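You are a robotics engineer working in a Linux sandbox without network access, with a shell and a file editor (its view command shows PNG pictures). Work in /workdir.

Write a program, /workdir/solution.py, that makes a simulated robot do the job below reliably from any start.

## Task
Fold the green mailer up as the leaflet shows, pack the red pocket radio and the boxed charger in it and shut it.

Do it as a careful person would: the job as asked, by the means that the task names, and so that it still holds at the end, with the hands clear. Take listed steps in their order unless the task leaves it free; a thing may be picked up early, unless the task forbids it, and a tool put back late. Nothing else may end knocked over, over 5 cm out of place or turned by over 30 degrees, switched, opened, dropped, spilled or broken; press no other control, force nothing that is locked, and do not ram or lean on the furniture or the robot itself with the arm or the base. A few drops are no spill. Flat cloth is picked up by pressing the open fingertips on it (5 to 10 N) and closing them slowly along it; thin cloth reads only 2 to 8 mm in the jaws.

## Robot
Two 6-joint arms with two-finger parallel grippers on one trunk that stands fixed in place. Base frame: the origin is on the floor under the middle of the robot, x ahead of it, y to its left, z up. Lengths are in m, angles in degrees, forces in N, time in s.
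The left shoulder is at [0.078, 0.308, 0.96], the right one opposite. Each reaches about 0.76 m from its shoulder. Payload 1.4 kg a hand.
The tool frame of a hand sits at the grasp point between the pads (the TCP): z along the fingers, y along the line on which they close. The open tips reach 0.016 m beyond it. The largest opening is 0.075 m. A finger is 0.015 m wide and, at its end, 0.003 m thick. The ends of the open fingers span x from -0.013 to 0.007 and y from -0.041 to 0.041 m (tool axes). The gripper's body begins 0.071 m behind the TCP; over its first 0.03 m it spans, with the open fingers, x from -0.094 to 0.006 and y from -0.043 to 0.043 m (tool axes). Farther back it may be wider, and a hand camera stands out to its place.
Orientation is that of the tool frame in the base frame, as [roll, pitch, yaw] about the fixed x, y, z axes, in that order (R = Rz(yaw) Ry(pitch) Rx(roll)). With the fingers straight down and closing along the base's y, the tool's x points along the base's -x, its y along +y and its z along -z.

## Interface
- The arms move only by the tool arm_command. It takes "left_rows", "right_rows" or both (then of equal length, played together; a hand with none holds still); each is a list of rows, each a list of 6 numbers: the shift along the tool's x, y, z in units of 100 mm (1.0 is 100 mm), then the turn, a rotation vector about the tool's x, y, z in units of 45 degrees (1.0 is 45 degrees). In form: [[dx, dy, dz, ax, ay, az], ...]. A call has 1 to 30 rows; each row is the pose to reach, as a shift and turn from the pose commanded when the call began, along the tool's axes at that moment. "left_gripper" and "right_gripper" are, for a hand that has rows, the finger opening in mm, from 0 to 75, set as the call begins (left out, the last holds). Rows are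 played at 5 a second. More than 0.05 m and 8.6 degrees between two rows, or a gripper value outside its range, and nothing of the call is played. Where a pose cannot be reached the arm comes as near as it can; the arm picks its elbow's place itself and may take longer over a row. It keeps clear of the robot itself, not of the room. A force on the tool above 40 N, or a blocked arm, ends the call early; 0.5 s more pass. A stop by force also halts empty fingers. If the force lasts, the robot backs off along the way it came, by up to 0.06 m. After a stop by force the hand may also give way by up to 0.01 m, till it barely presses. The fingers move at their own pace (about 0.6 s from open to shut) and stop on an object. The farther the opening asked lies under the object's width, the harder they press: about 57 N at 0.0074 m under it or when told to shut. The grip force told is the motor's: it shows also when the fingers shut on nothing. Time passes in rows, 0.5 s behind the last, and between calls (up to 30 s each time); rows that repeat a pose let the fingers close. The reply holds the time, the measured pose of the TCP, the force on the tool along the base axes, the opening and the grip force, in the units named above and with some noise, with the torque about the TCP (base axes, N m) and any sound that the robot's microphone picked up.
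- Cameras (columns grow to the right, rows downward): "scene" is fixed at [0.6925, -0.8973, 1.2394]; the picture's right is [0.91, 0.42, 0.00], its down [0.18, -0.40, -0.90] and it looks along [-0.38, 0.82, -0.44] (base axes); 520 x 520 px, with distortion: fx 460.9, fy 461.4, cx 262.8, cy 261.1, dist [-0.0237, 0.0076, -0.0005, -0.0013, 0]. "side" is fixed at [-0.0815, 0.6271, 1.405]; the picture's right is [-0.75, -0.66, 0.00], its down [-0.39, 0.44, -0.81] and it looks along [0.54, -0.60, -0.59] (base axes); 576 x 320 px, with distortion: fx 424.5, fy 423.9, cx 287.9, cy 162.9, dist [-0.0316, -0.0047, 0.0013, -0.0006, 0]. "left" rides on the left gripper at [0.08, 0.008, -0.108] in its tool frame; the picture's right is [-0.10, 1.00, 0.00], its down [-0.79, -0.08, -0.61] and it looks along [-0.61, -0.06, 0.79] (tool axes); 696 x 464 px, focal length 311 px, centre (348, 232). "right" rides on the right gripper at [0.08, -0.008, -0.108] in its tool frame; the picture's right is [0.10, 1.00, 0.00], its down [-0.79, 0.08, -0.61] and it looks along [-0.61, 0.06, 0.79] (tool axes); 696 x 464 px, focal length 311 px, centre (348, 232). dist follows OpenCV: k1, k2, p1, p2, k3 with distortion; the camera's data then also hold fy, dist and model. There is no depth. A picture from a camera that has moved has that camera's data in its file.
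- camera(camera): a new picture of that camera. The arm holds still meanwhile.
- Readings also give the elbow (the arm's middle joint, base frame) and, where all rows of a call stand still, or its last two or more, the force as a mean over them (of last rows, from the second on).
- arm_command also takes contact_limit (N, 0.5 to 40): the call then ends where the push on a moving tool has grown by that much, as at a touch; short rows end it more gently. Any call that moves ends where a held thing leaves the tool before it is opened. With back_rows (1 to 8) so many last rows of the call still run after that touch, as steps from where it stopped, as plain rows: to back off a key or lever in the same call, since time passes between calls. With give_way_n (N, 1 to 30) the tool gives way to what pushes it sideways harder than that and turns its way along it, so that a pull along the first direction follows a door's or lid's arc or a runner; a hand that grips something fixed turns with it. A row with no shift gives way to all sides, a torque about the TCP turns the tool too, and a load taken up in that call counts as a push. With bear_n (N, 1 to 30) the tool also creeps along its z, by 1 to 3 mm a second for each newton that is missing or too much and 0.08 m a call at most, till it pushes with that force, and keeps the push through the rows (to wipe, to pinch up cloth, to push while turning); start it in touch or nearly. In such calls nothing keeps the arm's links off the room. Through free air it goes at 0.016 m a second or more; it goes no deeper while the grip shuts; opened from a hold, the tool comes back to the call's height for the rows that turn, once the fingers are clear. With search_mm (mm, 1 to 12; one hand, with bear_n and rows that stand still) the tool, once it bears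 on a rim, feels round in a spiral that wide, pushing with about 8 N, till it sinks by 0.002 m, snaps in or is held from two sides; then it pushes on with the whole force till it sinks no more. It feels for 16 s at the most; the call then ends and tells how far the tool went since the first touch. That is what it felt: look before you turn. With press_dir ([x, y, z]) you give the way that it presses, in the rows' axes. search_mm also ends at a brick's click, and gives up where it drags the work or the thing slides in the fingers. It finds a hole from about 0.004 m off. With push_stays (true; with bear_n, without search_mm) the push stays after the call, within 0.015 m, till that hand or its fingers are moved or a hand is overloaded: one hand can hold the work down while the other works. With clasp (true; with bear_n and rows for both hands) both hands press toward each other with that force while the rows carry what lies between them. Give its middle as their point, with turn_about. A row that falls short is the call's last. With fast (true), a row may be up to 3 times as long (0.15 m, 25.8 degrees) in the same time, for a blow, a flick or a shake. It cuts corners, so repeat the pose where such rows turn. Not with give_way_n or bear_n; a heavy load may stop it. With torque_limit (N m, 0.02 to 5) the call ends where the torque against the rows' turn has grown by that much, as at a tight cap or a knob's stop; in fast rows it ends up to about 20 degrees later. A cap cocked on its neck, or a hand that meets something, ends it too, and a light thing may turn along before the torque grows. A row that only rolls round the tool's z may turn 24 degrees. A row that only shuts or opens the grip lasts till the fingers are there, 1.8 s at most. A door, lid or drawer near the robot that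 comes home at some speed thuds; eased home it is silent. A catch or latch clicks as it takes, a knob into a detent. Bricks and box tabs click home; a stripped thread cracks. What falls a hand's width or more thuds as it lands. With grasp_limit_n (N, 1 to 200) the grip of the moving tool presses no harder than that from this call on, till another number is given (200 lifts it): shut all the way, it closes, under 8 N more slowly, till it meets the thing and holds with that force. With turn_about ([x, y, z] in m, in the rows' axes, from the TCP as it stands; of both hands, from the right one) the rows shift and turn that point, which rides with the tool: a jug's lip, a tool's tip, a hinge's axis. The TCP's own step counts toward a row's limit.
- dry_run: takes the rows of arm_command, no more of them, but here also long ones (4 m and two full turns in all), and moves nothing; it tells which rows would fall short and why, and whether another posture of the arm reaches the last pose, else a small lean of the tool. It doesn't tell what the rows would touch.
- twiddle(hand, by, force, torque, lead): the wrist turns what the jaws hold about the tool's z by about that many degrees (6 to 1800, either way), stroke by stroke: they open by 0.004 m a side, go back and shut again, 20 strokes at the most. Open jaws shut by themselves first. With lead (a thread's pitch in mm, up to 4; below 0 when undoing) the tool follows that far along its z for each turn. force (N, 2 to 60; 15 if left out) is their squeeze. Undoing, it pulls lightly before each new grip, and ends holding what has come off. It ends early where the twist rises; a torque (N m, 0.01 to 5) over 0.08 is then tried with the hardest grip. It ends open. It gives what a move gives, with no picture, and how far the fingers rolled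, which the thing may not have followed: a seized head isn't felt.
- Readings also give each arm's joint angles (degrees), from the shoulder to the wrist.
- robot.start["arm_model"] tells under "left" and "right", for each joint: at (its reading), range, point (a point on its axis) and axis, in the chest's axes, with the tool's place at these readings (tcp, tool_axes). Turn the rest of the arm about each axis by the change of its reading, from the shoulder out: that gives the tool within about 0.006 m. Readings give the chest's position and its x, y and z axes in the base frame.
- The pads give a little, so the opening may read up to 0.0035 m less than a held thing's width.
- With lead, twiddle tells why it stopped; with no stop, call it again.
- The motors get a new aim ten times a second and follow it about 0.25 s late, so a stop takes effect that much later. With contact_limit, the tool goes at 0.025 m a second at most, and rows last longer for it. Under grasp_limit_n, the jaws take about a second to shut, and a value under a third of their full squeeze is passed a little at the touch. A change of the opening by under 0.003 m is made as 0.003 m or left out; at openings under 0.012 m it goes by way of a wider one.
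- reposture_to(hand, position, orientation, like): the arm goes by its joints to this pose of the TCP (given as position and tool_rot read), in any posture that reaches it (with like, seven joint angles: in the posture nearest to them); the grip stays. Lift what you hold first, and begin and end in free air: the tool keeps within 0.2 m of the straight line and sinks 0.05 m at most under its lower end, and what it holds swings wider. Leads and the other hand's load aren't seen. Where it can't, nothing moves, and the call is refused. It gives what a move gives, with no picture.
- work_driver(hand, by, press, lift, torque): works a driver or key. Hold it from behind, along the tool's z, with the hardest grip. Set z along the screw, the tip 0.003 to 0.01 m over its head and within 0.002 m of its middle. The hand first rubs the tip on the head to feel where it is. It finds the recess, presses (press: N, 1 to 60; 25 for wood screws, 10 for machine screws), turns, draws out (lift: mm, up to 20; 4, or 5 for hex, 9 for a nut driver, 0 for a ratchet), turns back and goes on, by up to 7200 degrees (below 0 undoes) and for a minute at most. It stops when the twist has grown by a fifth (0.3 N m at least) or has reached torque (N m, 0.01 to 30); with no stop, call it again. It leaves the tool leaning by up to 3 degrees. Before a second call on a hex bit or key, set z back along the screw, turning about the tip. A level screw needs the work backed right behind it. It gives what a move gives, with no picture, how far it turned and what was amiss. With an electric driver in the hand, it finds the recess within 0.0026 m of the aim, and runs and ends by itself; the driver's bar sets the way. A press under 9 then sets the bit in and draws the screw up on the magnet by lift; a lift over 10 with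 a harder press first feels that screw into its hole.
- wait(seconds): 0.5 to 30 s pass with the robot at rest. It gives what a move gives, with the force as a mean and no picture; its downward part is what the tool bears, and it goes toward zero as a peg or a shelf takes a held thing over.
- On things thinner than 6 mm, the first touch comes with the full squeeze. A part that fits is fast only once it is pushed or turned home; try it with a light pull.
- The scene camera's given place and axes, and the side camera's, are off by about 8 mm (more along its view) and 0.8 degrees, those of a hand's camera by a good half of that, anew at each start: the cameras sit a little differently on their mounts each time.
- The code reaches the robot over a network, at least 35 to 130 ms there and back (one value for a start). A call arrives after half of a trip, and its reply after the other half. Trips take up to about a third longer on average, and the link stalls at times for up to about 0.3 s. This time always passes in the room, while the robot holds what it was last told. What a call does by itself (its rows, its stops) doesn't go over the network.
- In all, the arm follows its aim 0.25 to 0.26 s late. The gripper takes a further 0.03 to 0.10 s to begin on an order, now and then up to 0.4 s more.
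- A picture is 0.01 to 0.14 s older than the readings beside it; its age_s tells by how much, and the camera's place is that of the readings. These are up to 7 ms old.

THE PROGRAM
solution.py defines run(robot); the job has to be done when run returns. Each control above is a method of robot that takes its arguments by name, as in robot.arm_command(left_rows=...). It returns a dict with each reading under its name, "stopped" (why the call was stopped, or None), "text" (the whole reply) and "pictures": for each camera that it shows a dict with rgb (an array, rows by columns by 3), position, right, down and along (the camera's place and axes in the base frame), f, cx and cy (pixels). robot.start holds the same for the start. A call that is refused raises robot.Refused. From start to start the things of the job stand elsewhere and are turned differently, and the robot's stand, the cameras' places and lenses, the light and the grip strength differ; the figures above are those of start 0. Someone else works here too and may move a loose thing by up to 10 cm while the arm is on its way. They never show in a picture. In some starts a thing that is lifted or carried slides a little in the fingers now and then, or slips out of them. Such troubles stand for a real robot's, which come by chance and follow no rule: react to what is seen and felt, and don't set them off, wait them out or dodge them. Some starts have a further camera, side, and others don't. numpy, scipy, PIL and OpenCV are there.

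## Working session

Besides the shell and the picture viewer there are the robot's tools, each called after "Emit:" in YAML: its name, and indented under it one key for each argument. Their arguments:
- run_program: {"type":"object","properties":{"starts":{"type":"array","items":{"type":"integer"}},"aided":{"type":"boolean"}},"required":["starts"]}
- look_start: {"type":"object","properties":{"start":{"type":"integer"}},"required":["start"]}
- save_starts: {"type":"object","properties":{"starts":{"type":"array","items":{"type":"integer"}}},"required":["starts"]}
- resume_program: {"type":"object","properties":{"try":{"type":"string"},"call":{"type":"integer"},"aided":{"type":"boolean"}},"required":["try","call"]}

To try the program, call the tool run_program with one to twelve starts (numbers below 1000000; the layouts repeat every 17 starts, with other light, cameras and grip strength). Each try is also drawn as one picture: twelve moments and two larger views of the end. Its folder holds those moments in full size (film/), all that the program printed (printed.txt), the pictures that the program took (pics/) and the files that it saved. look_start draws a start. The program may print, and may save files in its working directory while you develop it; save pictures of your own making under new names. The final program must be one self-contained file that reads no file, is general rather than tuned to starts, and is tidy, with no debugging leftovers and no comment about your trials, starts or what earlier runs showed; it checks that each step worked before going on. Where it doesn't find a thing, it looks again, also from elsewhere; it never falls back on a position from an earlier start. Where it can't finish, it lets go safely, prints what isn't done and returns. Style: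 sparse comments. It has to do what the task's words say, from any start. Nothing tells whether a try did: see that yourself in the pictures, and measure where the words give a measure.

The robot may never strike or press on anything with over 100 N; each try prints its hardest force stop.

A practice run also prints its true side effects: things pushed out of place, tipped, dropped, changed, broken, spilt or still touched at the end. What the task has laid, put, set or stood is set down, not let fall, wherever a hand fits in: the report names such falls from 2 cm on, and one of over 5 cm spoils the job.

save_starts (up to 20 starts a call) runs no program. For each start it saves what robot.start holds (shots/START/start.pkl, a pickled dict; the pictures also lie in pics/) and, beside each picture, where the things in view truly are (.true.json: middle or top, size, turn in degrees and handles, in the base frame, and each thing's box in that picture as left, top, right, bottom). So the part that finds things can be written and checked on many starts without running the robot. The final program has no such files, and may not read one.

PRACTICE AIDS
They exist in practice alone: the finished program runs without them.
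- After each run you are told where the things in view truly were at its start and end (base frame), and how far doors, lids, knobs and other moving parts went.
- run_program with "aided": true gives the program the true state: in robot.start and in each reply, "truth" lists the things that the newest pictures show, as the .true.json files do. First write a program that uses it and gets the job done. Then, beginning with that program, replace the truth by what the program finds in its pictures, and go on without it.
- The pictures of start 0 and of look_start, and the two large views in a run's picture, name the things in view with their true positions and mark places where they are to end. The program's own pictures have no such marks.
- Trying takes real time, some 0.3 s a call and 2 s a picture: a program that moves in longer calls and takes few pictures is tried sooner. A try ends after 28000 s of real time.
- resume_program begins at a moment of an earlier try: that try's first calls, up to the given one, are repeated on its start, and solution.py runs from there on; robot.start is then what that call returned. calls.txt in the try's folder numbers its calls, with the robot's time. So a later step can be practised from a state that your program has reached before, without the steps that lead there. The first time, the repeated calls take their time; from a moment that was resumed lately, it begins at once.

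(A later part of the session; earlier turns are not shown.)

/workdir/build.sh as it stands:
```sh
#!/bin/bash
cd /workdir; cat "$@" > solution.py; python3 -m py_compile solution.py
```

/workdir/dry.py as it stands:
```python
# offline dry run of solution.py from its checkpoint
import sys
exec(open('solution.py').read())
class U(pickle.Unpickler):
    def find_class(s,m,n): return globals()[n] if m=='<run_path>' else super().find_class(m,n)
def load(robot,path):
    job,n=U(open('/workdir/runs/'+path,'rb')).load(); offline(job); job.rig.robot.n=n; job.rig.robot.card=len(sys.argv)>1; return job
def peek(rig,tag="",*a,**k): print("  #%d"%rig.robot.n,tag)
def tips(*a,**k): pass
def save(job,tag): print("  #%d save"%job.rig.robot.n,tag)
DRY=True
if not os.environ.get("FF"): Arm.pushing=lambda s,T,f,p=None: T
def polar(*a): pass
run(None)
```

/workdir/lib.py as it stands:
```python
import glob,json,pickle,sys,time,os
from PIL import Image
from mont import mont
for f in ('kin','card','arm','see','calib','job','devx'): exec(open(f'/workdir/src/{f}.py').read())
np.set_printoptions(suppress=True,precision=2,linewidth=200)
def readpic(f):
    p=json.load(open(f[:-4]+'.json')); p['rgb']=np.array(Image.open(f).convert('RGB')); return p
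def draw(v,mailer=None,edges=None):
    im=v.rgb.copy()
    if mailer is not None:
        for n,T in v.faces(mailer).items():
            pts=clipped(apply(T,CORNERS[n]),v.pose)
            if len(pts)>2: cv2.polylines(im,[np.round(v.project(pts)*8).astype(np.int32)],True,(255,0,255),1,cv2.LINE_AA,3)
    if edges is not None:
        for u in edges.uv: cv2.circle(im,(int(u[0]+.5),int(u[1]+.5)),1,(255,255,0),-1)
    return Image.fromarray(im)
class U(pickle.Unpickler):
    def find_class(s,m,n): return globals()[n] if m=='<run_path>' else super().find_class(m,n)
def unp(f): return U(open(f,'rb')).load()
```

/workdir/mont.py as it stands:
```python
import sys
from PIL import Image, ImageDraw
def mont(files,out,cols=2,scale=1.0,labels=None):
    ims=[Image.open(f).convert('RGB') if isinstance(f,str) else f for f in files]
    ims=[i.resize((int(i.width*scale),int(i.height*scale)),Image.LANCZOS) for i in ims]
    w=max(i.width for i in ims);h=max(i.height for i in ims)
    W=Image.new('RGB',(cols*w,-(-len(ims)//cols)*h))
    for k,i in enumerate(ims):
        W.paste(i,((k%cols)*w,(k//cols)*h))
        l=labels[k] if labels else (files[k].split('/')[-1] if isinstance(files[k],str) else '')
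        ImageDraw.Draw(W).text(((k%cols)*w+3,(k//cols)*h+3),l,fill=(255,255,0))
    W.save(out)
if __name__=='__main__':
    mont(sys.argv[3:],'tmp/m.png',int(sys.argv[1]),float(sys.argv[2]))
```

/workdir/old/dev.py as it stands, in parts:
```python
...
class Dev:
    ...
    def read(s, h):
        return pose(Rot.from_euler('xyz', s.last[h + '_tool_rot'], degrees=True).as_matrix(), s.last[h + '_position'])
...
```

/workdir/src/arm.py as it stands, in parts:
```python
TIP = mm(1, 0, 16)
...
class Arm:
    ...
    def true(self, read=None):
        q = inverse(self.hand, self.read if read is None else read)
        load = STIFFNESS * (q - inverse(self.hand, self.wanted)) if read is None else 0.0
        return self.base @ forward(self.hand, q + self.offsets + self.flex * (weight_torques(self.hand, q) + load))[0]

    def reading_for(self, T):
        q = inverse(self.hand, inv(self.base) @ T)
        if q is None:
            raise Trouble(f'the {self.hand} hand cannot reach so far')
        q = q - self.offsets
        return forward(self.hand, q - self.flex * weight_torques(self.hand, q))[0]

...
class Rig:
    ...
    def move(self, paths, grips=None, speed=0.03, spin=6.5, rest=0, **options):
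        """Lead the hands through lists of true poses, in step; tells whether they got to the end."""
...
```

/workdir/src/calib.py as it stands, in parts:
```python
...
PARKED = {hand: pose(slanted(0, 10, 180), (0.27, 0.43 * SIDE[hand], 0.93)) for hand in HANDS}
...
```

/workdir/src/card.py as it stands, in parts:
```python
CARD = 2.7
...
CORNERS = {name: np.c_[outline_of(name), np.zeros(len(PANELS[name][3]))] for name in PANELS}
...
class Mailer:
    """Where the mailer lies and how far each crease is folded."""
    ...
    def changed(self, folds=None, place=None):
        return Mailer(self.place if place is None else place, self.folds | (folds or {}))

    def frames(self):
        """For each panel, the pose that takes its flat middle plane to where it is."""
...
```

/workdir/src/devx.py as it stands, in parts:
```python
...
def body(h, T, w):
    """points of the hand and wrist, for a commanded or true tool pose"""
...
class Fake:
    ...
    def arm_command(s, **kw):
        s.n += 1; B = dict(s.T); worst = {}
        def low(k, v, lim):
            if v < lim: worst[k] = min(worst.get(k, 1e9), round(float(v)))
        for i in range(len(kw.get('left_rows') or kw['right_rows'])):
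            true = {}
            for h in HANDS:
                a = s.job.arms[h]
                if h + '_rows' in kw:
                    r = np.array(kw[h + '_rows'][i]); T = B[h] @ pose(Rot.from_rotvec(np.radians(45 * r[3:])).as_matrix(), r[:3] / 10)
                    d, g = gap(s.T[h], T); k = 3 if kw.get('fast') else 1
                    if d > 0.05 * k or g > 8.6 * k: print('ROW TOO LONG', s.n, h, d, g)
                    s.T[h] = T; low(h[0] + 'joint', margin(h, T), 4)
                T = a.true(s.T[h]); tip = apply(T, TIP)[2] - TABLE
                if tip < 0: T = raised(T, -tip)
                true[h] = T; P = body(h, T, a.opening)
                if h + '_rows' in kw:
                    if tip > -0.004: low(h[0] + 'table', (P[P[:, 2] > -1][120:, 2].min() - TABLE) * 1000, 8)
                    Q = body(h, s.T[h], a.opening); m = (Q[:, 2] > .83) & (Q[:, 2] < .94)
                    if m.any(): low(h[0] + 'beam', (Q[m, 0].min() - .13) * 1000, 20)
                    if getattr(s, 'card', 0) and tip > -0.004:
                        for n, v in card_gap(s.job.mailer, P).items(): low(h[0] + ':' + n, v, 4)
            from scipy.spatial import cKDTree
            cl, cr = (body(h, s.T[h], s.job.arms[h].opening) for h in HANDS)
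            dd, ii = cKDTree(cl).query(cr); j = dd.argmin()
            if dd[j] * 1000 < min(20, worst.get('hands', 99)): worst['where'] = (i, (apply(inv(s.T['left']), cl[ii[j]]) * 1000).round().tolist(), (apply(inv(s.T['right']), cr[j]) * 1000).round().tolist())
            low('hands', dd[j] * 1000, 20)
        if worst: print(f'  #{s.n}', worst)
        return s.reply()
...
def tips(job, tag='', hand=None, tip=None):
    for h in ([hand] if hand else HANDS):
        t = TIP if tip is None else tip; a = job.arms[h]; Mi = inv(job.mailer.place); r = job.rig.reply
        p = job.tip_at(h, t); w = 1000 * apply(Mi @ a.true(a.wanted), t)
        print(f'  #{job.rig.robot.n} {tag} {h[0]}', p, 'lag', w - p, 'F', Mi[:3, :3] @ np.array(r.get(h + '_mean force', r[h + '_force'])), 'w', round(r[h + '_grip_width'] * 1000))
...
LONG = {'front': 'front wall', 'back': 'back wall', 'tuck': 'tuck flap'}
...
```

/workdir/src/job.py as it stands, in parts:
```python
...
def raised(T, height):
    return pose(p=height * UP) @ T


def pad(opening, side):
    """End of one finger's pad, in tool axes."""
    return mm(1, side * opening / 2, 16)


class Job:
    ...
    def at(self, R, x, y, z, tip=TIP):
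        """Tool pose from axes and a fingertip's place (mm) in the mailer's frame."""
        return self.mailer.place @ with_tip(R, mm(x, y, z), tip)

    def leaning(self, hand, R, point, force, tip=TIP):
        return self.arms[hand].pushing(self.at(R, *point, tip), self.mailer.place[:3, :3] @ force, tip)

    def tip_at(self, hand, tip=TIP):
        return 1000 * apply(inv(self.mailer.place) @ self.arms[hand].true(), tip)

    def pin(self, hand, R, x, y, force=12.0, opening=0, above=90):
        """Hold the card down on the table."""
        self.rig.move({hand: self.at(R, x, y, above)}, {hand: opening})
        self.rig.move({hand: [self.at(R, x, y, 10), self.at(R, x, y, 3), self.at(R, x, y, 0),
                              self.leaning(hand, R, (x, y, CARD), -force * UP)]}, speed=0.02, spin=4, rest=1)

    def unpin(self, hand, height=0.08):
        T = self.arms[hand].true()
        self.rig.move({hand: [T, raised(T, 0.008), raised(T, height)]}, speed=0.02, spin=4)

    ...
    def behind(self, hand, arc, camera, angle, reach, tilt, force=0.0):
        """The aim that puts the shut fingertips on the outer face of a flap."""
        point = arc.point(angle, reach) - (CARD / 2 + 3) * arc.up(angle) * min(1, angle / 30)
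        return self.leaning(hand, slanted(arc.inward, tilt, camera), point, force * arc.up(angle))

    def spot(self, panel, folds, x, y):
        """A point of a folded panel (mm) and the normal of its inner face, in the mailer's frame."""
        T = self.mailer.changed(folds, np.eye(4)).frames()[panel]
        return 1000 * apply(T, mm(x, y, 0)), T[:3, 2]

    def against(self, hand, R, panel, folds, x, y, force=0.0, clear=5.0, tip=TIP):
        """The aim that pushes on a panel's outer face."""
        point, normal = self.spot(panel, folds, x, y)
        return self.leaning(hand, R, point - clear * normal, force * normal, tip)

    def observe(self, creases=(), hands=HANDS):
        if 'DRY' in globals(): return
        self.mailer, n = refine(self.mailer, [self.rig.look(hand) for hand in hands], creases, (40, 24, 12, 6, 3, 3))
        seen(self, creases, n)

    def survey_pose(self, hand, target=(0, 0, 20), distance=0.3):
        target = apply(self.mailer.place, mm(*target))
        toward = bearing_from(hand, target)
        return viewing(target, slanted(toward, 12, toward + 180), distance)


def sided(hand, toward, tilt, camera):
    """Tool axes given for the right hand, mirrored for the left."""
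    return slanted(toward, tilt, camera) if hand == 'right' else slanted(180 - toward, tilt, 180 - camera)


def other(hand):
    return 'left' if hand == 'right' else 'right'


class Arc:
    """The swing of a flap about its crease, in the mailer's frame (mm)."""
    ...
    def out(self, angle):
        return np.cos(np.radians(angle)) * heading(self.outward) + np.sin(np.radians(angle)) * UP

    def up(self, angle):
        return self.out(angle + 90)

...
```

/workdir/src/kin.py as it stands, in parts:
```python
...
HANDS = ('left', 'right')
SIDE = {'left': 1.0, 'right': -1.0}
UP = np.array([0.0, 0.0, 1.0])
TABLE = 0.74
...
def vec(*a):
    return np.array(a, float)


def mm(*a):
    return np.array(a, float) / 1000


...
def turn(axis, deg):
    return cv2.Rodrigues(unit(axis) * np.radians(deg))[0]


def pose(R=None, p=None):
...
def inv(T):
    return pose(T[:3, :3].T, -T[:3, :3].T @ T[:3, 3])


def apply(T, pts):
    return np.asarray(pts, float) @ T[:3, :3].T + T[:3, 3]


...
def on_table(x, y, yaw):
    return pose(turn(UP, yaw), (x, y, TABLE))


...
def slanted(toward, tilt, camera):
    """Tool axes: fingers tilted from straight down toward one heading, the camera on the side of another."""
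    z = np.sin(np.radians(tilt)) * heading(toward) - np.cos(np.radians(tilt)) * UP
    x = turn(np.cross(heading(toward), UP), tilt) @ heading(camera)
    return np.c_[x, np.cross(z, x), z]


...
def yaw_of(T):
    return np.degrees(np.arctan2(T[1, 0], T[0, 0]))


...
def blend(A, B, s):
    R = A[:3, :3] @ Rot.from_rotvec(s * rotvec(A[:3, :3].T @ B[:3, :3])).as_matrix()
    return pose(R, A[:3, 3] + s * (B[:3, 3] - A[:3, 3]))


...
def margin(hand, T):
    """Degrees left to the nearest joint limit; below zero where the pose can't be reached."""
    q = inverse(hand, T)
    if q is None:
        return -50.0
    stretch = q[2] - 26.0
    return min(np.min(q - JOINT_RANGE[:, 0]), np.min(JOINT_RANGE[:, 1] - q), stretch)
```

```bash
cd /workdir
python3 - <<'E'
s=open('src/job.py').read()
s=s.replace('''    def spot(self, panel''','''    def sweep(self, hand, steps, tip=TIP):
        """Lead a fingertip through steps of axes, place and force, making up for its lag."""
        lead = np.zeros(3)
        for R, point, force in steps:
            self.rig.move({hand: self.leaning(hand, R, point + lead, force, tip)}, speed=0.008, rest=1)
            lead = np.clip(lead + 0.8 * (point - self.tip_at(hand, tip)), -20, 20)
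        return lead

    def spot(self, panel''')
s+='''
    def push(self, R, angle, reach, force=0.0):
        """The step that puts the shut fingertips on the flap's outer face."""
        return R, self.point(angle, reach) - (CARD / 2 + 3) * self.up(angle) * min(1, angle / 30), force * self.up(angle)
'''
open('src/job.py','w').write(s)
E
cat > src/x3.py <<'E'
def ear(job, hand, wall):
    rig = job.rig; s = -SIDE[hand]; name = f'{hand} {wall} ear'
    if wall == 'back':
        plan = [(-12, 180, 55, 270, 0), (10, 180, 55, 270, 2), (35, 175, 55, 265, 2), (60, 160, 52, 250, 1.5), (90, 140, 48, 230, 1.5), (120, 128, 45, 218, 1.5), (145, 125, 45, 215, 1.5), (165, 125, 45, 215, 1.5)]
    else:
        plan = [(-12, 160, 32, 340, 0), (10, 160, 32, 340, 2), (35, 165, 32, 345, 2), (60, 170, 32, 350, 1.5), (90, 180, 32, 0, 1.5), (120, 195, 32, 0, 1.5), (145, 205, 32, 0, 1.5), (165, 205, 32, 0, 1.5)]
    y = 73 if wall == 'back' else -73
    P = lambda a, toward, tilt, cam, f, r=37: job.against(hand, sided(hand, toward, tilt, cam), name, {name: a}, s * (90 + r), y, f)
    first = P(-35, *plan[0][1:])
    side = pose(p=job.mailer.place[:3, :3] @ mm(s * 50, 0, 50))
    rig.move({hand: [raised(side @ first, 0.04), side @ first, first]}, {hand: 0})
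    for part in (plan[:3], plan[3:5], plan[5:]):
        rig.move({hand: [P(*a) for a in part]}, speed=0.008, rest=1)
        job.mailer = job.mailer.changed({name: part[-1][0] - 20})
    peek(rig, f'{name} {part[-1][0]}', other(hand))
    back = [P(a, t, ti, c, 0) for a, t, ti, c, f in plan[:2:-1]]
    job.mailer = job.mailer.changed({name: 85})
    rig.move({hand: back + [side @ back[-1]]}, speed=0.02); peek(rig, 'off', other(hand))
def run(robot):
    job = load(robot, '026_start13/ck_back.pkl'); rig = job.rig
    job.mailer = job.mailer.changed({'back': 80, 'front': 18, 'left back ear': -8, 'right back ear': -8})
    front = Arc(22, -51.4, -90)
    F = lambda *a: job.behind('left', front, 0, *a)
    over = slanted(180, 22, 0)
    rig.move({'right': [job.at(over, 0, 150, 235), job.at(over, -20, -15, 235)], 'left': [job.at(slanted(90, 30, 0), 0, -160, 120), job.at(slanted(110, 25, 0), 0, -160, 130)]})
    job.observe(('back', 'front'))
    job.pin('right', slanted(180, 8, 0), -22, 15, 20, above=150)
    rig.move({'left': [job.at(slanted(90, 45, 0), 22, -135, 50), F(6, 80, 58)]}, {'left': 0})
    rig.move({'left': [F(6, 46, 58)]}, speed=0.015)
    R = slanted(90, 57, 0)
    lead = job.sweep('left', [front.push(R, a, 48, f) for a, f in ((20, 3), (35, 5), (50, 6), (65, 6), (80, 6), (95, 6), (110, 6), (122, 6), (134, 6))])
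    polar(job, 'left', front); print(lead); peek(rig, 'swept', 'left')
    lead = job.sweep('left', [front.push(R, a, 48, f) for a, f in ((143, 10), (148, 15), (150, 16))])
    polar(job, 'left', front); print(lead); peek(rig, 'pressed', 'left')
    rig.move({'left': [F(135, 46, 52, 3), F(100, 46, 55, 1), F(60, 55, 50), F(55, 120, 40)]}, speed=0.02)
    job.unpin('right', 0.10); job.mailer = job.mailer.changed({'front': 80, 'left front ear': -8, 'right front ear': -8})
    rig.move({'right': job.at(slanted(180, 15, 0), 40, -40, 110), 'left': job.at(slanted(110, 25, 0), 0, -190, 130)})
    job.observe(('back', 'front'))
    save(job, 'walls')
    point, normal = job.spot('front', {}, 50, -51.4 - 28)
    R = turn((1, 0, 0), 90 - job.mailer.folds['front']) @ slanted(180, 18, 0)
    rig.move({'right': job.at(R, *(point - 70 * R[:, 2])), 'left': PARKED['left']}, {'right': 30})
    rig.move({'right': job.at(R, *point)}, speed=0.02)
    rig.move({}, {'right': 0}, grasp_limit_n=20, rest=4)
    grip = inv(job.mailer.place) @ job.arms['right'].true(); goal = on_table(0.38, -0.03, -90)
    rig.move({'right': [blend(job.mailer.place, goal, t) @ grip for t in np.linspace(0, 1, 7)[1:]]}, spin=5, rest=2)
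    job.mailer = job.mailer.changed(place=job.arms['right'].true() @ inv(grip)); job.mailer.place = on_table(*job.mailer.place[:2, 3], yaw_of(job.mailer.place))
    rig.move({}, {'right': 30}, rest=3)
    rig.move({'right': [job.at(R, *(point - 70 * R[:, 2])), job.survey_pose('right', (90, -20, 20))], 'left': [PARKED['left'], job.survey_pose('left', (-90, -20, 20))]}, {'left': 75, 'right': 75})
    job.observe(); save(job, 'B')
    for hand in ('right', 'left'):
        s = -SIDE[hand]
        job.pin(other(hand), sided(hand, 75, 30, 260), -55 * s, 0, 18, above=100)
        ear(job, hand, 'back'); ear(job, hand, 'front')
        job.unpin(other(hand), 0.1)
    rig.move({h: job.survey_pose(h, (-SIDE[h] * 90, -20, 20)) for h in HANDS}, {'left': 75, 'right': 75})
    job.observe(); save(job, 'ears')
E
./build.sh src/{kin,card,arm,see,calib,job,devx,x3}.py; FF=1 python3 dry.py | grep '{'
```

```text
  #134 {'where': (1, [-94.0, -43.0, -71.0], [-89.0, 82.0, -175.0]), 'hands': 17}
  #135 {'where': (2, [-94.0, -43.0, -71.0], [-89.0, 82.0, -175.0]), 'hands': 11}
  #136 {'where': (0, [-94.0, -43.0, -71.0], [-88.0, 83.0, -161.0]), 'hands': 13}
  #137 {'where': (0, [-94.0, -43.0, -86.0], [-88.0, 83.0, -161.0]), 'hands': 11}
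  #138 {'where': (1, [-94.0, -43.0, -86.0], [-88.0, 83.0, -161.0]), 'hands': 12}
  #139 {'where': (0, [-94.0, -43.0, -71.0], [-88.0, 83.0, -161.0]), 'hands': 9}
  #158 {'where': (7, [-103.0, -73.0, -169.0], [-94.0, 26.0, -71.0]), 'hands': 19}
  #159 {'where': (0, [-103.0, -73.0, -169.0], [-94.0, 26.0, -71.0]), 'hands': 18}
  #171 {'where': (8, [-94.0, 9.0, -71.0], [-110.0, 67.0, -162.0]), 'hands': 19}
  #172 {'where': (0, [-94.0, 9.0, -71.0], [-110.0, 67.0, -162.0]), 'hands': 20}
```

```bash
cd /workdir; sed -i "s/job.pin('right', slanted(180, 8, 0), -22, 15, 20/job.pin('right', slanted(240, 10, 0), -22, 10, 20/" src/x3.py; ./build.sh src/{kin,card,arm,see,calib,job,devx,x3}.py; FF=1 python3 dry.py | grep '{'; python3 dry.py card | grep '{' | cut -c1-150
```

```text
  #158 {'where': (7, [-103.0, -73.0, -169.0], [-94.0, 26.0, -71.0]), 'hands': 19}
  #159 {'where': (0, [-103.0, -73.0, -169.0], [-94.0, 26.0, -71.0]), 'hands': 18}
  #171 {'where': (8, [-94.0, 9.0, -71.0], [-110.0, 67.0, -162.0]), 'hands': 19}
  #172 {'where': (0, [-94.0, 9.0, -71.0], [-110.0, 67.0, -162.0]), 'hands': 20}
  #124 {'r:lid': -1, 'r:left wing': -1, 'r:tuck': 3}
  #126 {'l:front': 4}
  #140 {'r:lid': 0, 'r:left wing': 0}
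  #144 {'r:front': 0}
  #145 {'r:front': -1, 'r:right wing': -1, 'r:lid': -1, 'r:back': -1, 'r:tuck': -1}
  #151 {'r:right back ear': 2}
  #152 {'r:right back ear': 1}
  #153 {'r:right back ear': -1}
  #154 {'r:right back ear': -1}
  #156 {'r:right front ear': -1}
  #157 {'r:right front ear': 1}
  #158 {'r:right front ear': -1, 'r:tuck': -1, 'where': (6, [-94.0, -43.0, -71.0], [-94.0, -43.0, -71.0]), 'hands': 17}
  #159 {'r:tuck': -1, 'where': (0, [-94.0, -43.0, -71.0], [-94.0, -43.0, -71.0]), 'hands': 17, 'r:right front ear': -1}
  #161 {'where': (10, [-113.0, -55.0, -155.0], [-110.0, 66.0, -178.0]), 'hands': 1}
  #162 {'where': (0, [-107.0, -65.0, -143.0], [-114.0, 59.0, -190.0]), 'hands': 5, 'r:right front ear': 1}
  #164 {'l:left back ear': 2}
  #165 {'l:left back ear': 1}
  #166 {'l:left back ear': -1}
  #167 {'l:left back ear': -1}
  #169 {'l:left front ear': -1}
  #170 {'l:left front ear': 1}
  #171 {'l:left front ear': -1, 'l:tuck': -1}
  #172 {'l:tuck': 0, 'l:left front ear': -1}
  #173 {'r:right front ear': 2}
```

```bash
cd /workdir; python3 - <<'E'
s=open('src/x3.py').read()
s=s.replace("(90, 180, 32, 0, 1.5), (120, 195, 32, 0, 1.5), (145, 205, 32, 0, 1.5), (165, 205, 32, 0, 1.5)]","(90, 172, 34, 352, 1.5), (120, 174, 36, 354, 1.5), (145, 176, 38, 356, 1.5), (165, 176, 38, 356, 1.5)]")
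s=s.replace("        job.unpin(other(hand), 0.1)\n","        job.unpin(other(hand), 0.1)\n        rig.move(PARKED)\n")
open('src/x3.py','w').write(s)
E
cat > chk.sh <<'E'
#!/bin/bash
# chk.sh xN : build and dry-run with and without force feed-forward
cd /workdir; ./build.sh src/{kin,card,arm,see,calib,job,devx,$1}.py
FF=1 python3 dry.py 2>&1 | grep -E '\{|Error|Trouble|LONG|File' | cut -c1-170 > tmp/a.txt &
python3 dry.py card 2>&1 | grep -E '\{|Error|LONG' | cut -c1-170 > tmp/b.txt; wait
cat tmp/a.txt; echo --; cat tmp/b.txt
E
chmod +x chk.sh; ./chk.sh x3 | grep -v "ear': -\?[0-9]}"
```

```text
--
  #124 {'r:lid': -1, 'r:left wing': -1, 'r:tuck': 3}
  #126 {'l:front': 4}
  #140 {'r:lid': 0, 'r:left wing': 0}
  #144 {'r:front': 0}
  #145 {'r:front': -1, 'r:right wing': -1, 'r:lid': -1, 'r:back': -1, 'r:tuck': -1}
  #158 {'r:right front ear': -1, 'r:front': 2}
  #172 {'l:left front ear': -1, 'l:front': 2}
```

Emit:
resume_program:
  try: "026_start13"
  call: 121
  aided: true

```text
start 13: the program ran to its end; ended at 357 s after 73 calls; force stops 0; side effects: none; picture: runs/032_start13/film.png
truly, at the start (base frame, m): green mailer middle [0.395, -0.043, 0.741], turned 150.0 degrees; red pocket radio middle [0.375, -0.462, 0.749], turned -123.0 degrees; green mailer inside top [0.393, -0.046, 0.743], turned 150.0 degrees; boxed charger middle [0.438, 0.331, 0.748], turned -108.0 degrees; green mailer right front ear middle [0.338, 0.082, 0.741], turned to -0.0 degrees (shut 90.0, open 0.0); green mailer right wall top middle [0.261, 0.035, 0.741], turned to -0.0 degrees (shut 90.0, open 0.0); green mailer right outer wall middle [0.289, 0.019, 0.741], turned to -0.0 degrees (shut 90.0, open 0.0); green mailer right inner wall middle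 [0.234, 0.051, 0.741], turned to -0.0 degrees (shut 90.0, open 0.0); green mailer front wall middle [0.436, 0.026, 0.741], turned to 0.0 degrees (shut 90.0, open 0.0); green mailer right back ear middle [0.258, -0.054, 0.741], turned to 0.0 degrees (shut 90.0, open 0.0); green mailer lid middle [0.314, -0.18, 0.741], turned to -0.0 degrees (shut 90.0, open 0.0); green mailer back wall middle [0.354, -0.112, 0.741], turned to -0.0 degrees (shut 90.0, open 0.0); green mailer right lid wing middle [0.225, -0.129, 0.741], turned to 0.0 degrees (shut 90.0, open 0.0); green mailer tuck flap middle [0.276, -0.245, 0.741], turned to -0.0 degrees (shut 90.0, open 0.0); green mailer left lid wing middle [0.403, -0.233, 0.741], turned to 0.0 degrees (shut 90.0, open 0.0); green mailer left back ear middle [0.452, -0.168, 0.741], turned to 0.0 degrees (shut 90.0, open 0.0)
truly, at the end (base frame, m): green mailer middle [0.392, -0.027, 0.741], turned -84.0 degrees; red pocket radio middle [0.375, -0.462, 0.749], turned -123.0 degrees; green mailer inside top [0.396, -0.027, 0.743], turned -84.0 degrees; boxed charger middle [0.438, 0.331, 0.748], turned -108.0 degrees; green mailer right front ear middle [0.344, -0.145, 0.768], turned to 2.1 degrees (shut 90.0, open 0.0); green mailer left front ear middle [0.344, 0.058, 0.775], turned to 90.1 degrees (shut 90.0, open 0.0); green mailer left wall top middle [0.376, 0.127, 0.742], turned to 0.0 degrees (shut 90.0, open 0.0); green mailer left outer wall middle [0.379, 0.095, 0.742], turned to 0.0 degrees (shut 90.0, open 0.0); green mailer left inner wall middle [0.373, 0.158, 0.742], turned to -0.0 degrees (shut 90.0, open 0.0); green mailer left back ear middle [0.423, 0.069, 0.775], turned to 83.2 degrees (shut 90.0, open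 0.0); green mailer left lid wing middle [0.471, 0.084, 0.843], turned to 0.1 degrees (shut 90.0, open 0.0); green mailer front wall middle [0.331, -0.033, 0.769], turned to 70.8 degrees (shut 90.0, open 0.0); green mailer right outer wall middle [0.404, -0.149, 0.742], turned to 0.0 degrees (shut 90.0, open 0.0); green mailer right wall top middle [0.407, -0.181, 0.742], turned to 0.5 degrees (shut 90.0, open 0.0); green mailer right inner wall middle [0.411, -0.213, 0.742], turned to -0.0 degrees (shut 90.0, open 0.0); green mailer right back ear middle [0.441, -0.116, 0.775], turned to 82.1 degrees (shut 90.0, open 0.0)
truly, parts that move: green mailer right front ear turns from 90 (shut) to 0 (open) degrees: -0 at the start, -27.4 to 16.5 on the way, 2.1 at the end; green mailer right wall top turns from 90 (shut) to 0 (open) degrees: -0 at the start, -0 to 0.5 on the way, 0.5 at the end; green mailer right outer wall turns from 90 (shut) to 0 (open) degrees: -0 at the start, -0 to 0.3 on the way, 0 at the end; green mailer right inner wall turns from 90 (shut) to 0 (open) degrees: -0 at the start, -0 to -0 on the way, -0 at the end; green mailer front wall turns from 90 (shut) to 0 (open) degrees: 0 at the start, 0 to 146.4 on the way, 70.8 at the end; green mailer right back ear turns from 90 (shut) to 0 (open) degrees: 0 at the start, -8.4 to 158.7 on the way, 82.1 at the end; green mailer lid turns from 90 (shut) to 0 (open) degrees: -0 at the start, -0.4 to -0 on the way, -0.4 at the end; green mailer back wall turns from 90 (shut) to 0 (open) degrees: -0 at the start, -0 to 92.7 on the way, 69.4 at the end
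  #124 SEEN [381.1   2.8] 177.4 n 236 true ([0.382, 0.001], 177.0) back=83(83.0) front=20(18.2)
  #137 r47 a129 l [ 22.2 -22.1  38.2] lag [2.  7.2 1.9] F [ 0.7 -4.   2.4] w 0
[-3.6  4.4 12. ]
  #138 swept M[0.382, 0.001, 0.741] y177.0 t0 fw=129 bw=78 lbe=-8 rbe=-8
  #141 r48 a145 l [ 22.7 -11.8  28.8] lag [ 16.5  -7.2 -40. ] F [ 0.1 -5.7 11.4] w 0
[-1.5 -0.7  1.2]
  #142 pressed M[0.382, 0.001, 0.741] y177.0 t0 fw=146 bw=78 rfe=-27 lfe=-27 lbe=-8 rbe=-8
  #147 SEEN [382.5   2.6] 177.3 n 226 true ([0.382, 0.001], 177.0) back=77(77.4) front=81(81.0)
CK walls call 147
  #155 SEEN [380.5 -31.1] -89.6 n 140 true ([0.379, -0.033], -90.0)
CK B call 155
  #162 right back ear 165 M[0.381, -0.034, 0.741] y-90.0 t0 rbe=159 bw=64 fw=81 lfe=-10 lbe=-8 rfe=-10
  #164 off M[0.381, -0.034, 0.741] y-90.0 t0 fw=81 lfe=-10 bw=64 lbe=-8 rbe=82 rfe=-10
  #169 right front ear 165 M[0.386, -0.029, 0.741] y-87.0 t0 rfe=2 fw=94 lfe=-10 bw=65 lbe=-8 rbe=82
  #171 off M[0.39, -0.029, 0.741] y-84.0 t0 fw=81 lfe=-10 rfe=2 bw=65 lbe=-8 rbe=82
  #180 left back ear 165 M[0.391, -0.027, 0.741] y-84.0 t0 lbe=161 rfe=2 bw=69 fw=81 rbe=82 lfe=-10
  #182 off M[0.391, -0.027, 0.741] y-84.0 t0 rfe=2 fw=81 rbe=82 lbe=83 bw=69 lfe=-10
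  #187 left front ear 165 M[0.392, -0.027, 0.741] y-84.0 t0 lfe=172 rfe=2 fw=71 rbe=82 lbe=83 bw=69
  #189 off M[0.392, -0.027, 0.741] y-84.0 t0 rfe=2 fw=71 rbe=82 lfe=90 bw=69 lbe=83
  #194 SEEN [392.5 -26. ] -83.5 n 223 true ([0.392, -0.027], -84.0)
CK ears call 194
```

```bash
cd /workdir; cat > src/steps.py <<'E'


def sideways(hand, tilt, lean):
    """Tool axes for a side wall: closing across it, tilted in toward the box and leaning away from the lid."""
    return sided(hand, 180, tilt, 270) @ turn((0, 1, 0), -lean)


class Folding(Job):
    def ear(self, hand, wall):
        s, name = -SIDE[hand], f'{hand} {wall} ear'
        if wall == 'back':
            y, holds = 75, [(180, 55, 270), (175, 55, 265), (140, 48, 230), (125, 45, 215)]
        else:
            y, holds = -75, [(160, 32, 340), (165, 32, 345), (172, 34, 352), (176, 38, 356)]

        def step(angle, force):
            point, normal = self.spot(name, {name: angle}, s * 127, y)
            R = sided(hand, *[np.interp(angle, (0, 35, 90, 140), column) for column in zip(*holds)])
            return R, point - 5 * normal, force * normal

        aside = pose(p=self.mailer.place[:3, :3] @ mm(s * 50, 0, 50))
        first = self.leaning(hand, *step(-45, 0))
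        self.rig.move({hand: [raised(aside @ first, 0.04), aside @ first, first]}, {hand: 0})
        self.sweep(hand, [step(*a) for a in ((0, 2), (20, 3.5), (40, 3.5), (65, 2.5), (90, 2), (115, 2), (140, 2))])
        self.rig.move({hand: self.leaning(hand, *step(165, 1.5))}, speed=0.008, rest=1)
        peek(self.rig, name, other(hand))
        self.mailer = self.mailer.changed({name: 85})
        back = [self.leaning(hand, *step(angle, 0)) for angle in (140, 115, 90, 60)]
        self.rig.move({hand: back + [aside @ back[-1]]}, speed=0.02)

    def press_up(self, hand, wall):
        """Stand a wall up again that has been leant back."""
        s = -SIDE[hand]
        arc = Arc(s * 72, 51.4, 90) if wall == 'back' else Arc(s * 65, -51.4, -90)
        R = sided(hand, 185, 56, 275) if wall == 'back' else sided(hand, 160, 32, 340)
        aside = pose(p=self.mailer.place[:3, :3] @ mm(s * 80, 0, 45))
        first = self.leaning(hand, *arc.push(R, 42, 42))
        self.rig.move({hand: [aside @ first, first]}, {hand: 0})
        self.rig.move({hand: [self.leaning(hand, *arc.push(R, a, 38, f)) for a, f in ((70, 1), (92, 4))]}, speed=0.008, rest=2)
        peek(self.rig, wall + ' pressed', other(hand))
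        self.rig.move({hand: [first, aside @ first]}, speed=0.02)

    def catch(self, hand, R, start, inward, force, tip=TIP):
        """Slide a fingertip along the table against an edge; gives where it stopped."""
        self.rig.move({hand: [self.at(R, *(start + 5 * UP), tip), self.leaning(hand, R, start, -1.5 * UP, tip)]}, speed=0.015, rest=1)
        floor = self.tip_at(hand, tip)[2]
        for push in (2.0, 3.2, 4.4, (4.4 + force) / 2, force):
            here = np.r_[self.tip_at(hand, tip)[:2], floor]
            self.rig.move({hand: self.leaning(hand, R, here + inward, push * inward - 2 * UP, tip)}, speed=0.005, rest=1)
        tips(self, 'catch', hand, tip)
        return self.tip_at(hand, tip)

    def swing_up(self, hand, arc, reach, holds, end):
        """Lift a flat flap by the grip of a fingertip on its edge, then push it over."""
        inward = -arc.out(0)
        self.rig.move({hand: self.at(holds(0), *(arc.point(0, reach + 14) + 40 * UP))}, {hand: 0})
        here = self.catch(hand, holds(0), arc.point(0, reach + 14) * (1, 1, 0), inward, 10)
        radius = (arc.origin - here) @ inward
        lift = [self.leaning(hand, holds(a), here + radius * (inward + arc.out(a)) - sink * UP, force * inward + 1.5 * UP * min(1, a / 8))
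                for a, sink, force in ((0, 0, 10), (8, 0, 10), (16, 0, 10), (24, 1, 9), (34, 4, 7.5), (45, 8, 6))]
        self.rig.move({hand: lift}, speed=0.004, rest=1)
        polar(self, hand, arc); peek(self.rig, 'lifted', hand)
        self.sweep(hand, [arc.push(holds(a), a, 44, 4) for a in np.linspace(60, end, int((end - 60) / 18) + 2)])
        polar(self, hand, arc); peek(self.rig, 'over', hand)
        self.rig.move({hand: [self.leaning(hand, *arc.push(holds(a), a, 48)) for a in np.linspace(end, end / 2 - 25, 5)[1:]]}, speed=0.02)

    def side(self, hand):
        s, outward = -SIDE[hand], 90 + 90 * SIDE[hand]
        holds = lambda a: sideways(hand, np.interp(a, (0, 60, 160), (14, 16, 40)), np.interp(a, (0, 90), (3, 10)))
        self.swing_up(hand, Arc(s * 154.5, -22, outward), 59.5, holds, 165)
        self.mailer = self.mailer.changed({f'{hand} top': 50, f'{hand} inner': 40})
        peek(self.rig, 'free', hand); save(self, hand + '1')
        holds = lambda a: sideways(hand, np.interp(a, (0, 40, 90), (15, 18, 45)), np.interp(a, (0, 90), (3, 12)))
        self.swing_up(hand, Arc(s * 93.2, -15, outward), 63, holds, 93)
        self.mailer = self.mailer.changed({f'{hand} outer': 50})
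        peek(self.rig, 'free', hand); save(self, hand + '2')
        self.roll(hand)

    def roll(self, hand):
        s = -SIDE[hand]

        def jaws(tilt, lean, opening, x, z, force=0.0):
            R = sideways(hand, tilt, lean)
            return self.leaning(hand, R, (s * x, -10, z), vec(-s * force, 0, 0), pad(opening, np.sign(s * R[0, 1])))

        self.rig.move({hand: jaws(52, 12, 60, 175, 30)}, {hand: 60})
        self.rig.move({hand: [jaws(52, 12, 60, 128, 32), jaws(52, 14, 60, 108, 37, 2), jaws(45, 18, 60, 94.5, 33, 3)]}, speed=0.008, rest=1)
        tips(self, 'in', hand); peek(self.rig, 'in', hand)
        for tilt, lean, opening, z in ((32, 22, 52, 29), (20, 26, 45, 26), (10, 28, 36, 23), (4, 28, 25, 21), (0, 28, 16, 20)):
            self.rig.move({hand: jaws(tilt, lean, opening, 94.5, z, 1)}, {hand: opening}, speed=0.006, spin=3, rest=2, grasp_limit_n=30)
            tips(self, 'roll', hand); peek(self.rig, str(opening), hand)
        self.rig.move({hand: jaws(0, 28, 9.5, 94.5, 20)}, {hand: 0}, rest=6, grasp_limit_n=30)
        tips(self, 'pinch', hand); peek(self.rig, 'pinch', hand)
        self.mailer = self.mailer.changed({f'{hand} {part}': 90 for part in ('outer', 'top', 'inner', 'front ear', 'back ear')})
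        T = self.at(sideways(hand, 0, 28), s * 90, -10, 20)
        self.rig.move({hand: T}, {hand: 36}, rest=3)
        self.rig.move({hand: T @ pose(p=mm(0, 0, -90))}, speed=0.02)
        peek(self.rig, 'free', hand)
E
sed -i 's/job,devx/job,steps,devx/' chk.sh; sed -i "s/'job','devx'/'job','steps','devx'/" lib.py
cat > src/x6.py <<'E'
def run(robot):
    job = load(robot, '032_start13/ck_B.pkl'); rig = job.rig; job.__class__ = Folding
    for hand in ('right', 'left'):
        s = -SIDE[hand]
        rig.move(PARKED)
        job.pin(other(hand), sided(hand, 75, 30, 260), -55 * s, 0, 20, above=100)
        job.ear(hand, 'back'); job.ear(hand, 'front')
        if hand == 'right': job.unpin(other(hand), 0.1)
    job.press_up('left', 'front'); job.press_up('left', 'back')
    job.mailer = job.mailer.changed({'back': 83, 'front': 81}); peek(rig, 'up', 'left')
    save(job, 'ears')
    job.side('left')
E
./chk.sh x6 | grep -v "ear': -\?[0-9]}"
```

```text
  #167 {'where': (3, [-104.0, -72.0, -155.0], [106.0, 24.0, -96.0]), 'hands': 19}
  #232 {'where': (15, [6.0, -43.0, -71.0], [-110.0, 66.0, -162.0]), 'hands': 13}
--
  #205 {'l:front': 2}
  #207 {'l:left wing': -1, 'l:back': -1, 'l:left back ear': 0, 'l:lid': 2}
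  #208 {'l:back': 2, 'l:left back ear': 2, 'l:left wing': -1}
  #231 {'l:left inner': 3}
  #232 {'l:left inner': -1}
  #233 {'l:left inner': -1}
  #236 {'l:left inner': -1, 'l:left wing': 0}
  #237 {'l:left inner': -1, 'l:left wing': 0}
  #238 {'l:left outer': 0, 'l:left top': -1, 'l:left inner': -1}
  #239 {'l:left top': 4, 'l:left inner': -1}
  #240 {'l:left inner': -1}
  #241 {'l:left front ear': 2, 'l:left inner': -1}
  #242 {'l:left front ear': -1, 'l:left inner': -1, 'where': (1, [-96.0, -75.0, -144.0], [-110.0, 67.0, -163.0]), 'hands': 13}
  #243 {'l:left front ear': -1, 'l:left inner': -1, 'where': (1, [-91.0, -81.0, -158.0], [-93.0, 57.0, -177.0]), 'hands': 8}
  #244 {'l:left front ear': 0, 'l:left inner': -1, 'where': (0, [-96.0, -75.0, -145.0], [-110.0, 67.0, -163.0]), 'hands': 11}
  #245 {'where': (0, [-96.0, -75.0, -145.0], [-110.0, 67.0, -163.0]), 'hands': 11}
  #246 {'where': (0, [-102.0, -68.0, -136.0], [-111.0, 65.0, -177.0]), 'hands': 16}
```

```bash
cd /workdir; python3 - <<'E'
s=open('src/devx.py').read()
s=s.replace("                    s.T[h] = T; low(","                    s.__dict__.setdefault('rec', []).append((s.n, h, T, a.opening, s.job.mailer.changed()))\n                    s.T[h] = T; low(")
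open('src/devx.py','w').write(s)
s=open('dry.py').read()
s=s.replace("job.rig.robot.card=len(sys.argv)>1; return job","job.rig.robot.card=len(sys.argv)>1; globals()['JOB']=job; return job")
s+="pickle.dump(JOB.rig.robot.rec,open('tmp/rec%s.pkl'%os.environ.get('FF',''),'wb'))\n"
open('dry.py','w').write(s)
E
cat > opt.py <<'E'
from lib import *
from scipy.spatial import cKDTree
from scipy.optimize import differential_evolution
def card_cloud(m, skip=(), step=3):
    P=[]
    for n,T in m.frames().items():
        if n in skip: continue
        c=(CORNERS[n][:,:2]*1000).astype(np.float32); lo,hi=c.min(0),c.max(0)
        g=[(x,y,0) for x in np.linspace(lo[0],hi[0],int((hi[0]-lo[0])/step)+2) for y in np.linspace(lo[1],hi[1],int((hi[1]-lo[1])/step)+2) if cv2.pointPolygonTest(c,(float(x),float(y)),False)>=0]
        P.append(apply(T,np.array(g)/1000))
    return np.vstack(P)
def swept(hand,n0,n1,every=2):
    P=[]
    for f in ('tmp/rec.pkl','tmp/rec1.pkl'):
        r=[e for e in U2(open(f,'rb')).load() if e[1]==hand and n0<=e[0]<=n1]
        P+=[body(hand,e[2],e[3]) for e in r[::every]]
    P=np.vstack(P); return np.unique(np.round(P/0.004),axis=0)*0.004
class U2(pickle.Unpickler):
    def find_class(s,m,n): return globals()[n] if m in('<run_path>','__main__') else super().find_class(m,n)
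def beam(P):
    m=(P[:,2]>.83)&(P[:,2]<.94); return (P[m,0].min()-.13)*1000 if m.any() else 99
E
./chk.sh x6 >/dev/null; cat > t7.py <<'E'
from opt import *
job=unp('runs/032_start13/ck_B.pkl')[0]; a=job.arms['right']; M=job.mailer.place
F={'front':85,'back':85,**{f'{h} {w} ear':90 for h in HANDS for w in('front','back')}}
card=cKDTree(np.vstack([card_cloud(Mailer(M,F|{'right outer':90,'right top':90,'right inner':90}),('base',)),card_cloud(Mailer(M,{'front':81,'back':83}),('base',))]))
L=cKDTree(swept('left',183,246))
def parts(x):
    R=slanted(*x[2:]); T=job.at(R,x[0],x[1],2.7)
    if margin('right',T)<0: return dict(j=-50)
    C=a.reading_for(job.leaning('right',R,(x[0],x[1],2.7),-20*UP)); B,Bc,Br=body('right',T,0),body('right',C,0),body('right',a.reading_for(T),0)
    return dict(card=card.query(B)[0].min()*1000+4,hands=min(L.query(Bc)[0].min(),L.query(Br)[0].min())*1000-12,table=(B[120:,2].min()-TABLE)*1000-3,beam=beam(Bc)-40,j=margin('right',C))
r=differential_evolution(lambda x:-min(parts(x).values()),[(20,75),(-30,35),(60,180),(0,55),(220,380)],maxiter=35,popsize=10,seed=1,polish=False)
print(r.x.round(),{k:round(v) for k,v in parts(r.x).items()})
print({k:round(v) for k,v in parts((55,0,105,30,280)).items()})
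E
time python3 t7.py
```

```text
[ 39.  -9. 119.  25. 260.] {'card': 13, 'hands': 13, 'table': 15, 'beam': 25, 'j': 47}
{'card': 6, 'hands': -7, 'table': 15, 'beam': 81, 'j': 45}
real	1m7.113s
user	0m58.709s
sys	0m0.198s
```

```bash
cd /workdir; sed -i "s/sided(hand, 75, 30, 260), -55 \* s, 0, 20/sided(hand, 61, 25, 280), -40 * s, -9, 20/" src/x6.py; ./chk.sh x6 | grep -E "hands|beam|joint|table|r:[^r]"
```

```text
  #167 {'where': (2, [6.0, -43.0, -101.0], [106.0, 24.0, -96.0]), 'hands': 17}
  #177 {'r:front': 2, 'r:right front ear': 3}
```

Emit:
resume_program:
  try: "032_start13"
  call: 155
  aided: true

```text
start 13: the program ran to its end; ended at 461 s after 112 calls; force stops 0; side effects: order box is still touched; picture: runs/033_start13/film.png
truly, at the start (base frame, m): green mailer middle [0.395, -0.043, 0.741], turned 150.0 degrees; red pocket radio middle [0.375, -0.462, 0.749], turned -123.0 degrees; green mailer inside top [0.393, -0.046, 0.743], turned 150.0 degrees; boxed charger middle [0.438, 0.331, 0.748], turned -108.0 degrees; green mailer right front ear middle [0.338, 0.082, 0.741], turned to -0.0 degrees (shut 90.0, open 0.0); green mailer right wall top middle [0.261, 0.035, 0.741], turned to -0.0 degrees (shut 90.0, open 0.0); green mailer right outer wall middle [0.289, 0.019, 0.741], turned to -0.0 degrees (shut 90.0, open 0.0); green mailer right inner wall middle [0.234, 0.051, 0.741], turned to -0.0 degrees (shut 90.0, open 0.0); green mailer front wall middle [0.436, 0.026, 0.741], turned to 0.0 degrees (shut 90.0, open 0.0); green mailer right back ear middle [0.258, -0.054, 0.741], turned to 0.0 degrees (shut 90.0, open 0.0); green mailer lid middle [0.314, -0.18, 0.741], turned to -0.0 degrees (shut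 90.0, open 0.0); green mailer back wall middle [0.354, -0.112, 0.741], turned to -0.0 degrees (shut 90.0, open 0.0); green mailer right lid wing middle [0.225, -0.129, 0.741], turned to 0.0 degrees (shut 90.0, open 0.0); green mailer tuck flap middle [0.276, -0.245, 0.741], turned to -0.0 degrees (shut 90.0, open 0.0); green mailer left lid wing middle [0.403, -0.233, 0.741], turned to 0.0 degrees (shut 90.0, open 0.0); green mailer left back ear middle [0.452, -0.168, 0.741], turned to 0.0 degrees (shut 90.0, open 0.0)
truly, at the end (base frame, m): green mailer middle [0.412, -0.027, 0.741], turned -89.0 degrees; red pocket radio middle [0.375, -0.462, 0.749], turned -123.0 degrees; green mailer inside top [0.416, -0.027, 0.743], turned -89.0 degrees; boxed charger middle [0.438, 0.331, 0.748], turned -108.0 degrees; green mailer front wall middle [0.35, -0.028, 0.768], turned to 66.9 degrees (shut 90.0, open 0.0); green mailer right front ear middle [0.353, -0.14, 0.768], turned to 5.5 degrees (shut 90.0, open 0.0); green mailer right outer wall middle [0.414, -0.15, 0.742], turned to 0.0 degrees (shut 90.0, open 0.0); green mailer right back ear middle [0.448, -0.12, 0.773], turned to 81.2 degrees (shut 90.0, open 0.0); green mailer left front ear middle [0.366, 0.074, 0.774], turned to 58.7 degrees (shut 90.0, open 0.0); green mailer back wall middle [0.469, -0.027, 0.77], turned to 79.9 degrees (shut 90.0, open 0.0); green mailer right wall top middle [0.414, -0.182, 0.742], turned to 1.1 degrees (shut 90.0, open 0.0); green mailer right inner wall middle [0.414, -0.214, 0.742], turned to -0.0 degrees (shut 90.0, open 0.0); green mailer left back ear middle [0.446, 0.067, 0.773], turned to 80.6 degrees (shut 90.0, open 0.0); green mailer left outer wall middle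 [0.411, 0.095, 0.742], turned to 0.0 degrees (shut 90.0, open 0.0); green mailer lid middle [0.484, -0.026, 0.848], turned to -0.9 degrees (shut 90.0, open 0.0); green mailer right lid wing middle [0.485, -0.13, 0.848], turned to 0.1 degrees (shut 90.0, open 0.0)
truly, parts that move: green mailer right front ear turns from 90 (shut) to 0 (open) degrees: -0 at the start, -27.4 to 20.3 on the way, 5.5 at the end; green mailer right wall top turns from 90 (shut) to 0 (open) degrees: -0 at the start, -0 to 1.4 on the way, 1.1 at the end; green mailer right outer wall turns from 90 (shut) to 0 (open) degrees: -0 at the start, -1 to 0.8 on the way, 0 at the end; green mailer right inner wall turns from 90 (shut) to 0 (open) degrees: -0 at the start, -0 to -0 on the way, -0 at the end; green mailer front wall turns from 90 (shut) to 0 (open) degrees: 0 at the start, 0 to 146.4 on the way, 66.9 at the end; green mailer right back ear turns from 90 (shut) to 0 (open) degrees: 0 at the start, -8.4 to 158.7 on the way, 81.2 at the end; green mailer lid turns from 90 (shut) to 0 (open) degrees: -0 at the start, -0.9 to -0 on the way, -0.9 at the end; green mailer back wall turns from 90 (shut) to 0 (open) degrees: -0 at the start, -0 to 92.8 on the way, 79.9 at the end
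0 t0 fw=69 llw=-1 rfe=6 rbe=81 lbe=81 bw=83 rwt=1 lfe=90
CK ears call 215
  #222 catch l [-135.4  -11.6   12.1] lag [-0.1 -1.5 -1.5] F [-0.1 -1.7  0.5] w 0
  #223 r41 a176 l [-113.2   -3.6    4.3] lag [0.9 0.8 0.5] F [0.9 0.8 0.5] w 0
  #224 lifted M[0.412, -0.028, 0.741] y-89.0 t0 lfe=90 fw=69 rfe=6 lbe=81 rbe=81 bw=83 rwt=1 llw=-1
  #231 r37 a164 l [-119.2  -22.3   11.4] lag [1.9 0.6 0.5] F [-0.3 -3.2  1.5] w 0
  #232 over M[0.412, -0.028, 0.741] y-89.0 t0 lfe=90 fw=69 rfe=6 rbe=81 lbe=81 bw=83 rwt=1
  #234 free M[0.412, -0.028, 0.741] y-89.0 t0 fw=69 rfe=6 rbe=81 lfe=90 bw=83 rwt=1 lbe=81
CK left1 call 234
  #241 catch l [-68.    1.2  18.1] lag [ 2.6 -4.4 -0.9] F [-2.3 -0.9  0.6] w 0
  #242 r50 a166 l [-44.7   9.1  13.1] lag [ 0.6  0.4 -1.5] F [ 0.7 -0.   0.2] w 0
  #243 lifted M[0.412, -0.028, 0.741] y-89.0 t0 lfe=90 fw=69 rfe=6 lbe=81 rbe=81 bw=80 rwt=1 li=-1 llw=-1
  #246 r39 a81 l [-99.2 -19.4  39.8] lag [-1.5 -1.8 -2.7] F [-0.2 -0.8 -1.6] w 0
  #247 over M[0.412, -0.028, 0.741] y-89.0 t0 lfe=21 fw=65 rfe=6 rbe=81 lbe=81 bw=80 rwt=1 llw=-1
  #249 free M[0.412, -0.028, 0.741] y-89.0 t0 lfe=7 fw=65 rfe=6 rbe=81 lbe=81 bw=80 rwt=1
CK left2 call 249
  #251 in l [-68.9 -10.   59.8] lag [ 4.9 -0.4  1.9] F [-0.6  0.6 -0.9] w 60
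  #252 in M[0.412, -0.028, 0.741] y-89.0 t0 lfe=110 fw=66 rfe=6 rbe=81 lbe=81 bw=80 rwt=1 llw=-1
  #253 roll l [-69.9  -6.   47.2] lag [ 1.7 -3.5 -1.5] F [-0.3  0.7 -1.9] w 51
  #254 52 M[0.412, -0.028, 0.741] y-89.0 t0 lfe=103 fw=66 rfe=6 lbe=81 rbe=81 bw=80 rwt=1 llw=-1
  #255 roll l [-70.4  -5.7  39.6] lag [ 2.4 -3.3 -2.9] F [-1.9 -1.2  0.8] w 45
  #256 45 M[0.412, -0.028, 0.741] y-89.0 t0 lfe=103 fw=66 rfe=6 lbe=81 rbe=81 bw=80 rwt=1 llw=-1
  #257 roll l [-73.6  -5.9  31.8] lag [ 2.9 -2.8 -2.9] F [-1.9 -1.3  1.4] w 36
  #258 36 M[0.412, -0.027, 0.741] y-89.0 t0 lfe=104 fw=66 rfe=6 lbe=81 rbe=81 bw=80 rwt=1 llw=-1
  #259 roll l [-79.4  -5.7  27. ] lag [ 3.7 -2.9 -2.8] F [-2.6 -1.2  1.2] w 25
  #260 25 M[0.412, -0.027, 0.741] y-89.0 t0 lfe=103 fw=67 rfe=6 lbe=81 rbe=81 bw=80 rwt=1 llw=-1
  #261 roll l [-83.7  -5.6  24.2] lag [ 3.6 -2.8 -2.1] F [-2.5 -0.8  0.6] w 16
  #262 16 M[0.412, -0.027, 0.741] y-89.0 t0 lfe=105 fw=67 rfe=6 lbe=81 rbe=81 bw=80 rwt=1 llw=-1
  #263 pinch l [-94.7  -8.6  21.1] lag [ 4.9 -1.4 -1.1] F [ 0.2  1.1 -0.1] w 2
  #264 pinch M[0.412, -0.027, 0.741] y-89.0 t0 lfe=91 fw=67 rfe=6 lbe=81 rbe=81 bw=80 rwt=1 llw=-1
  #267 free M[0.412, -0.027, 0.741] y-89.0 t0 fw=67 rfe=6 rbe=81 lfe=59 bw=80 rwt=1 lbe=81 li=-1
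```

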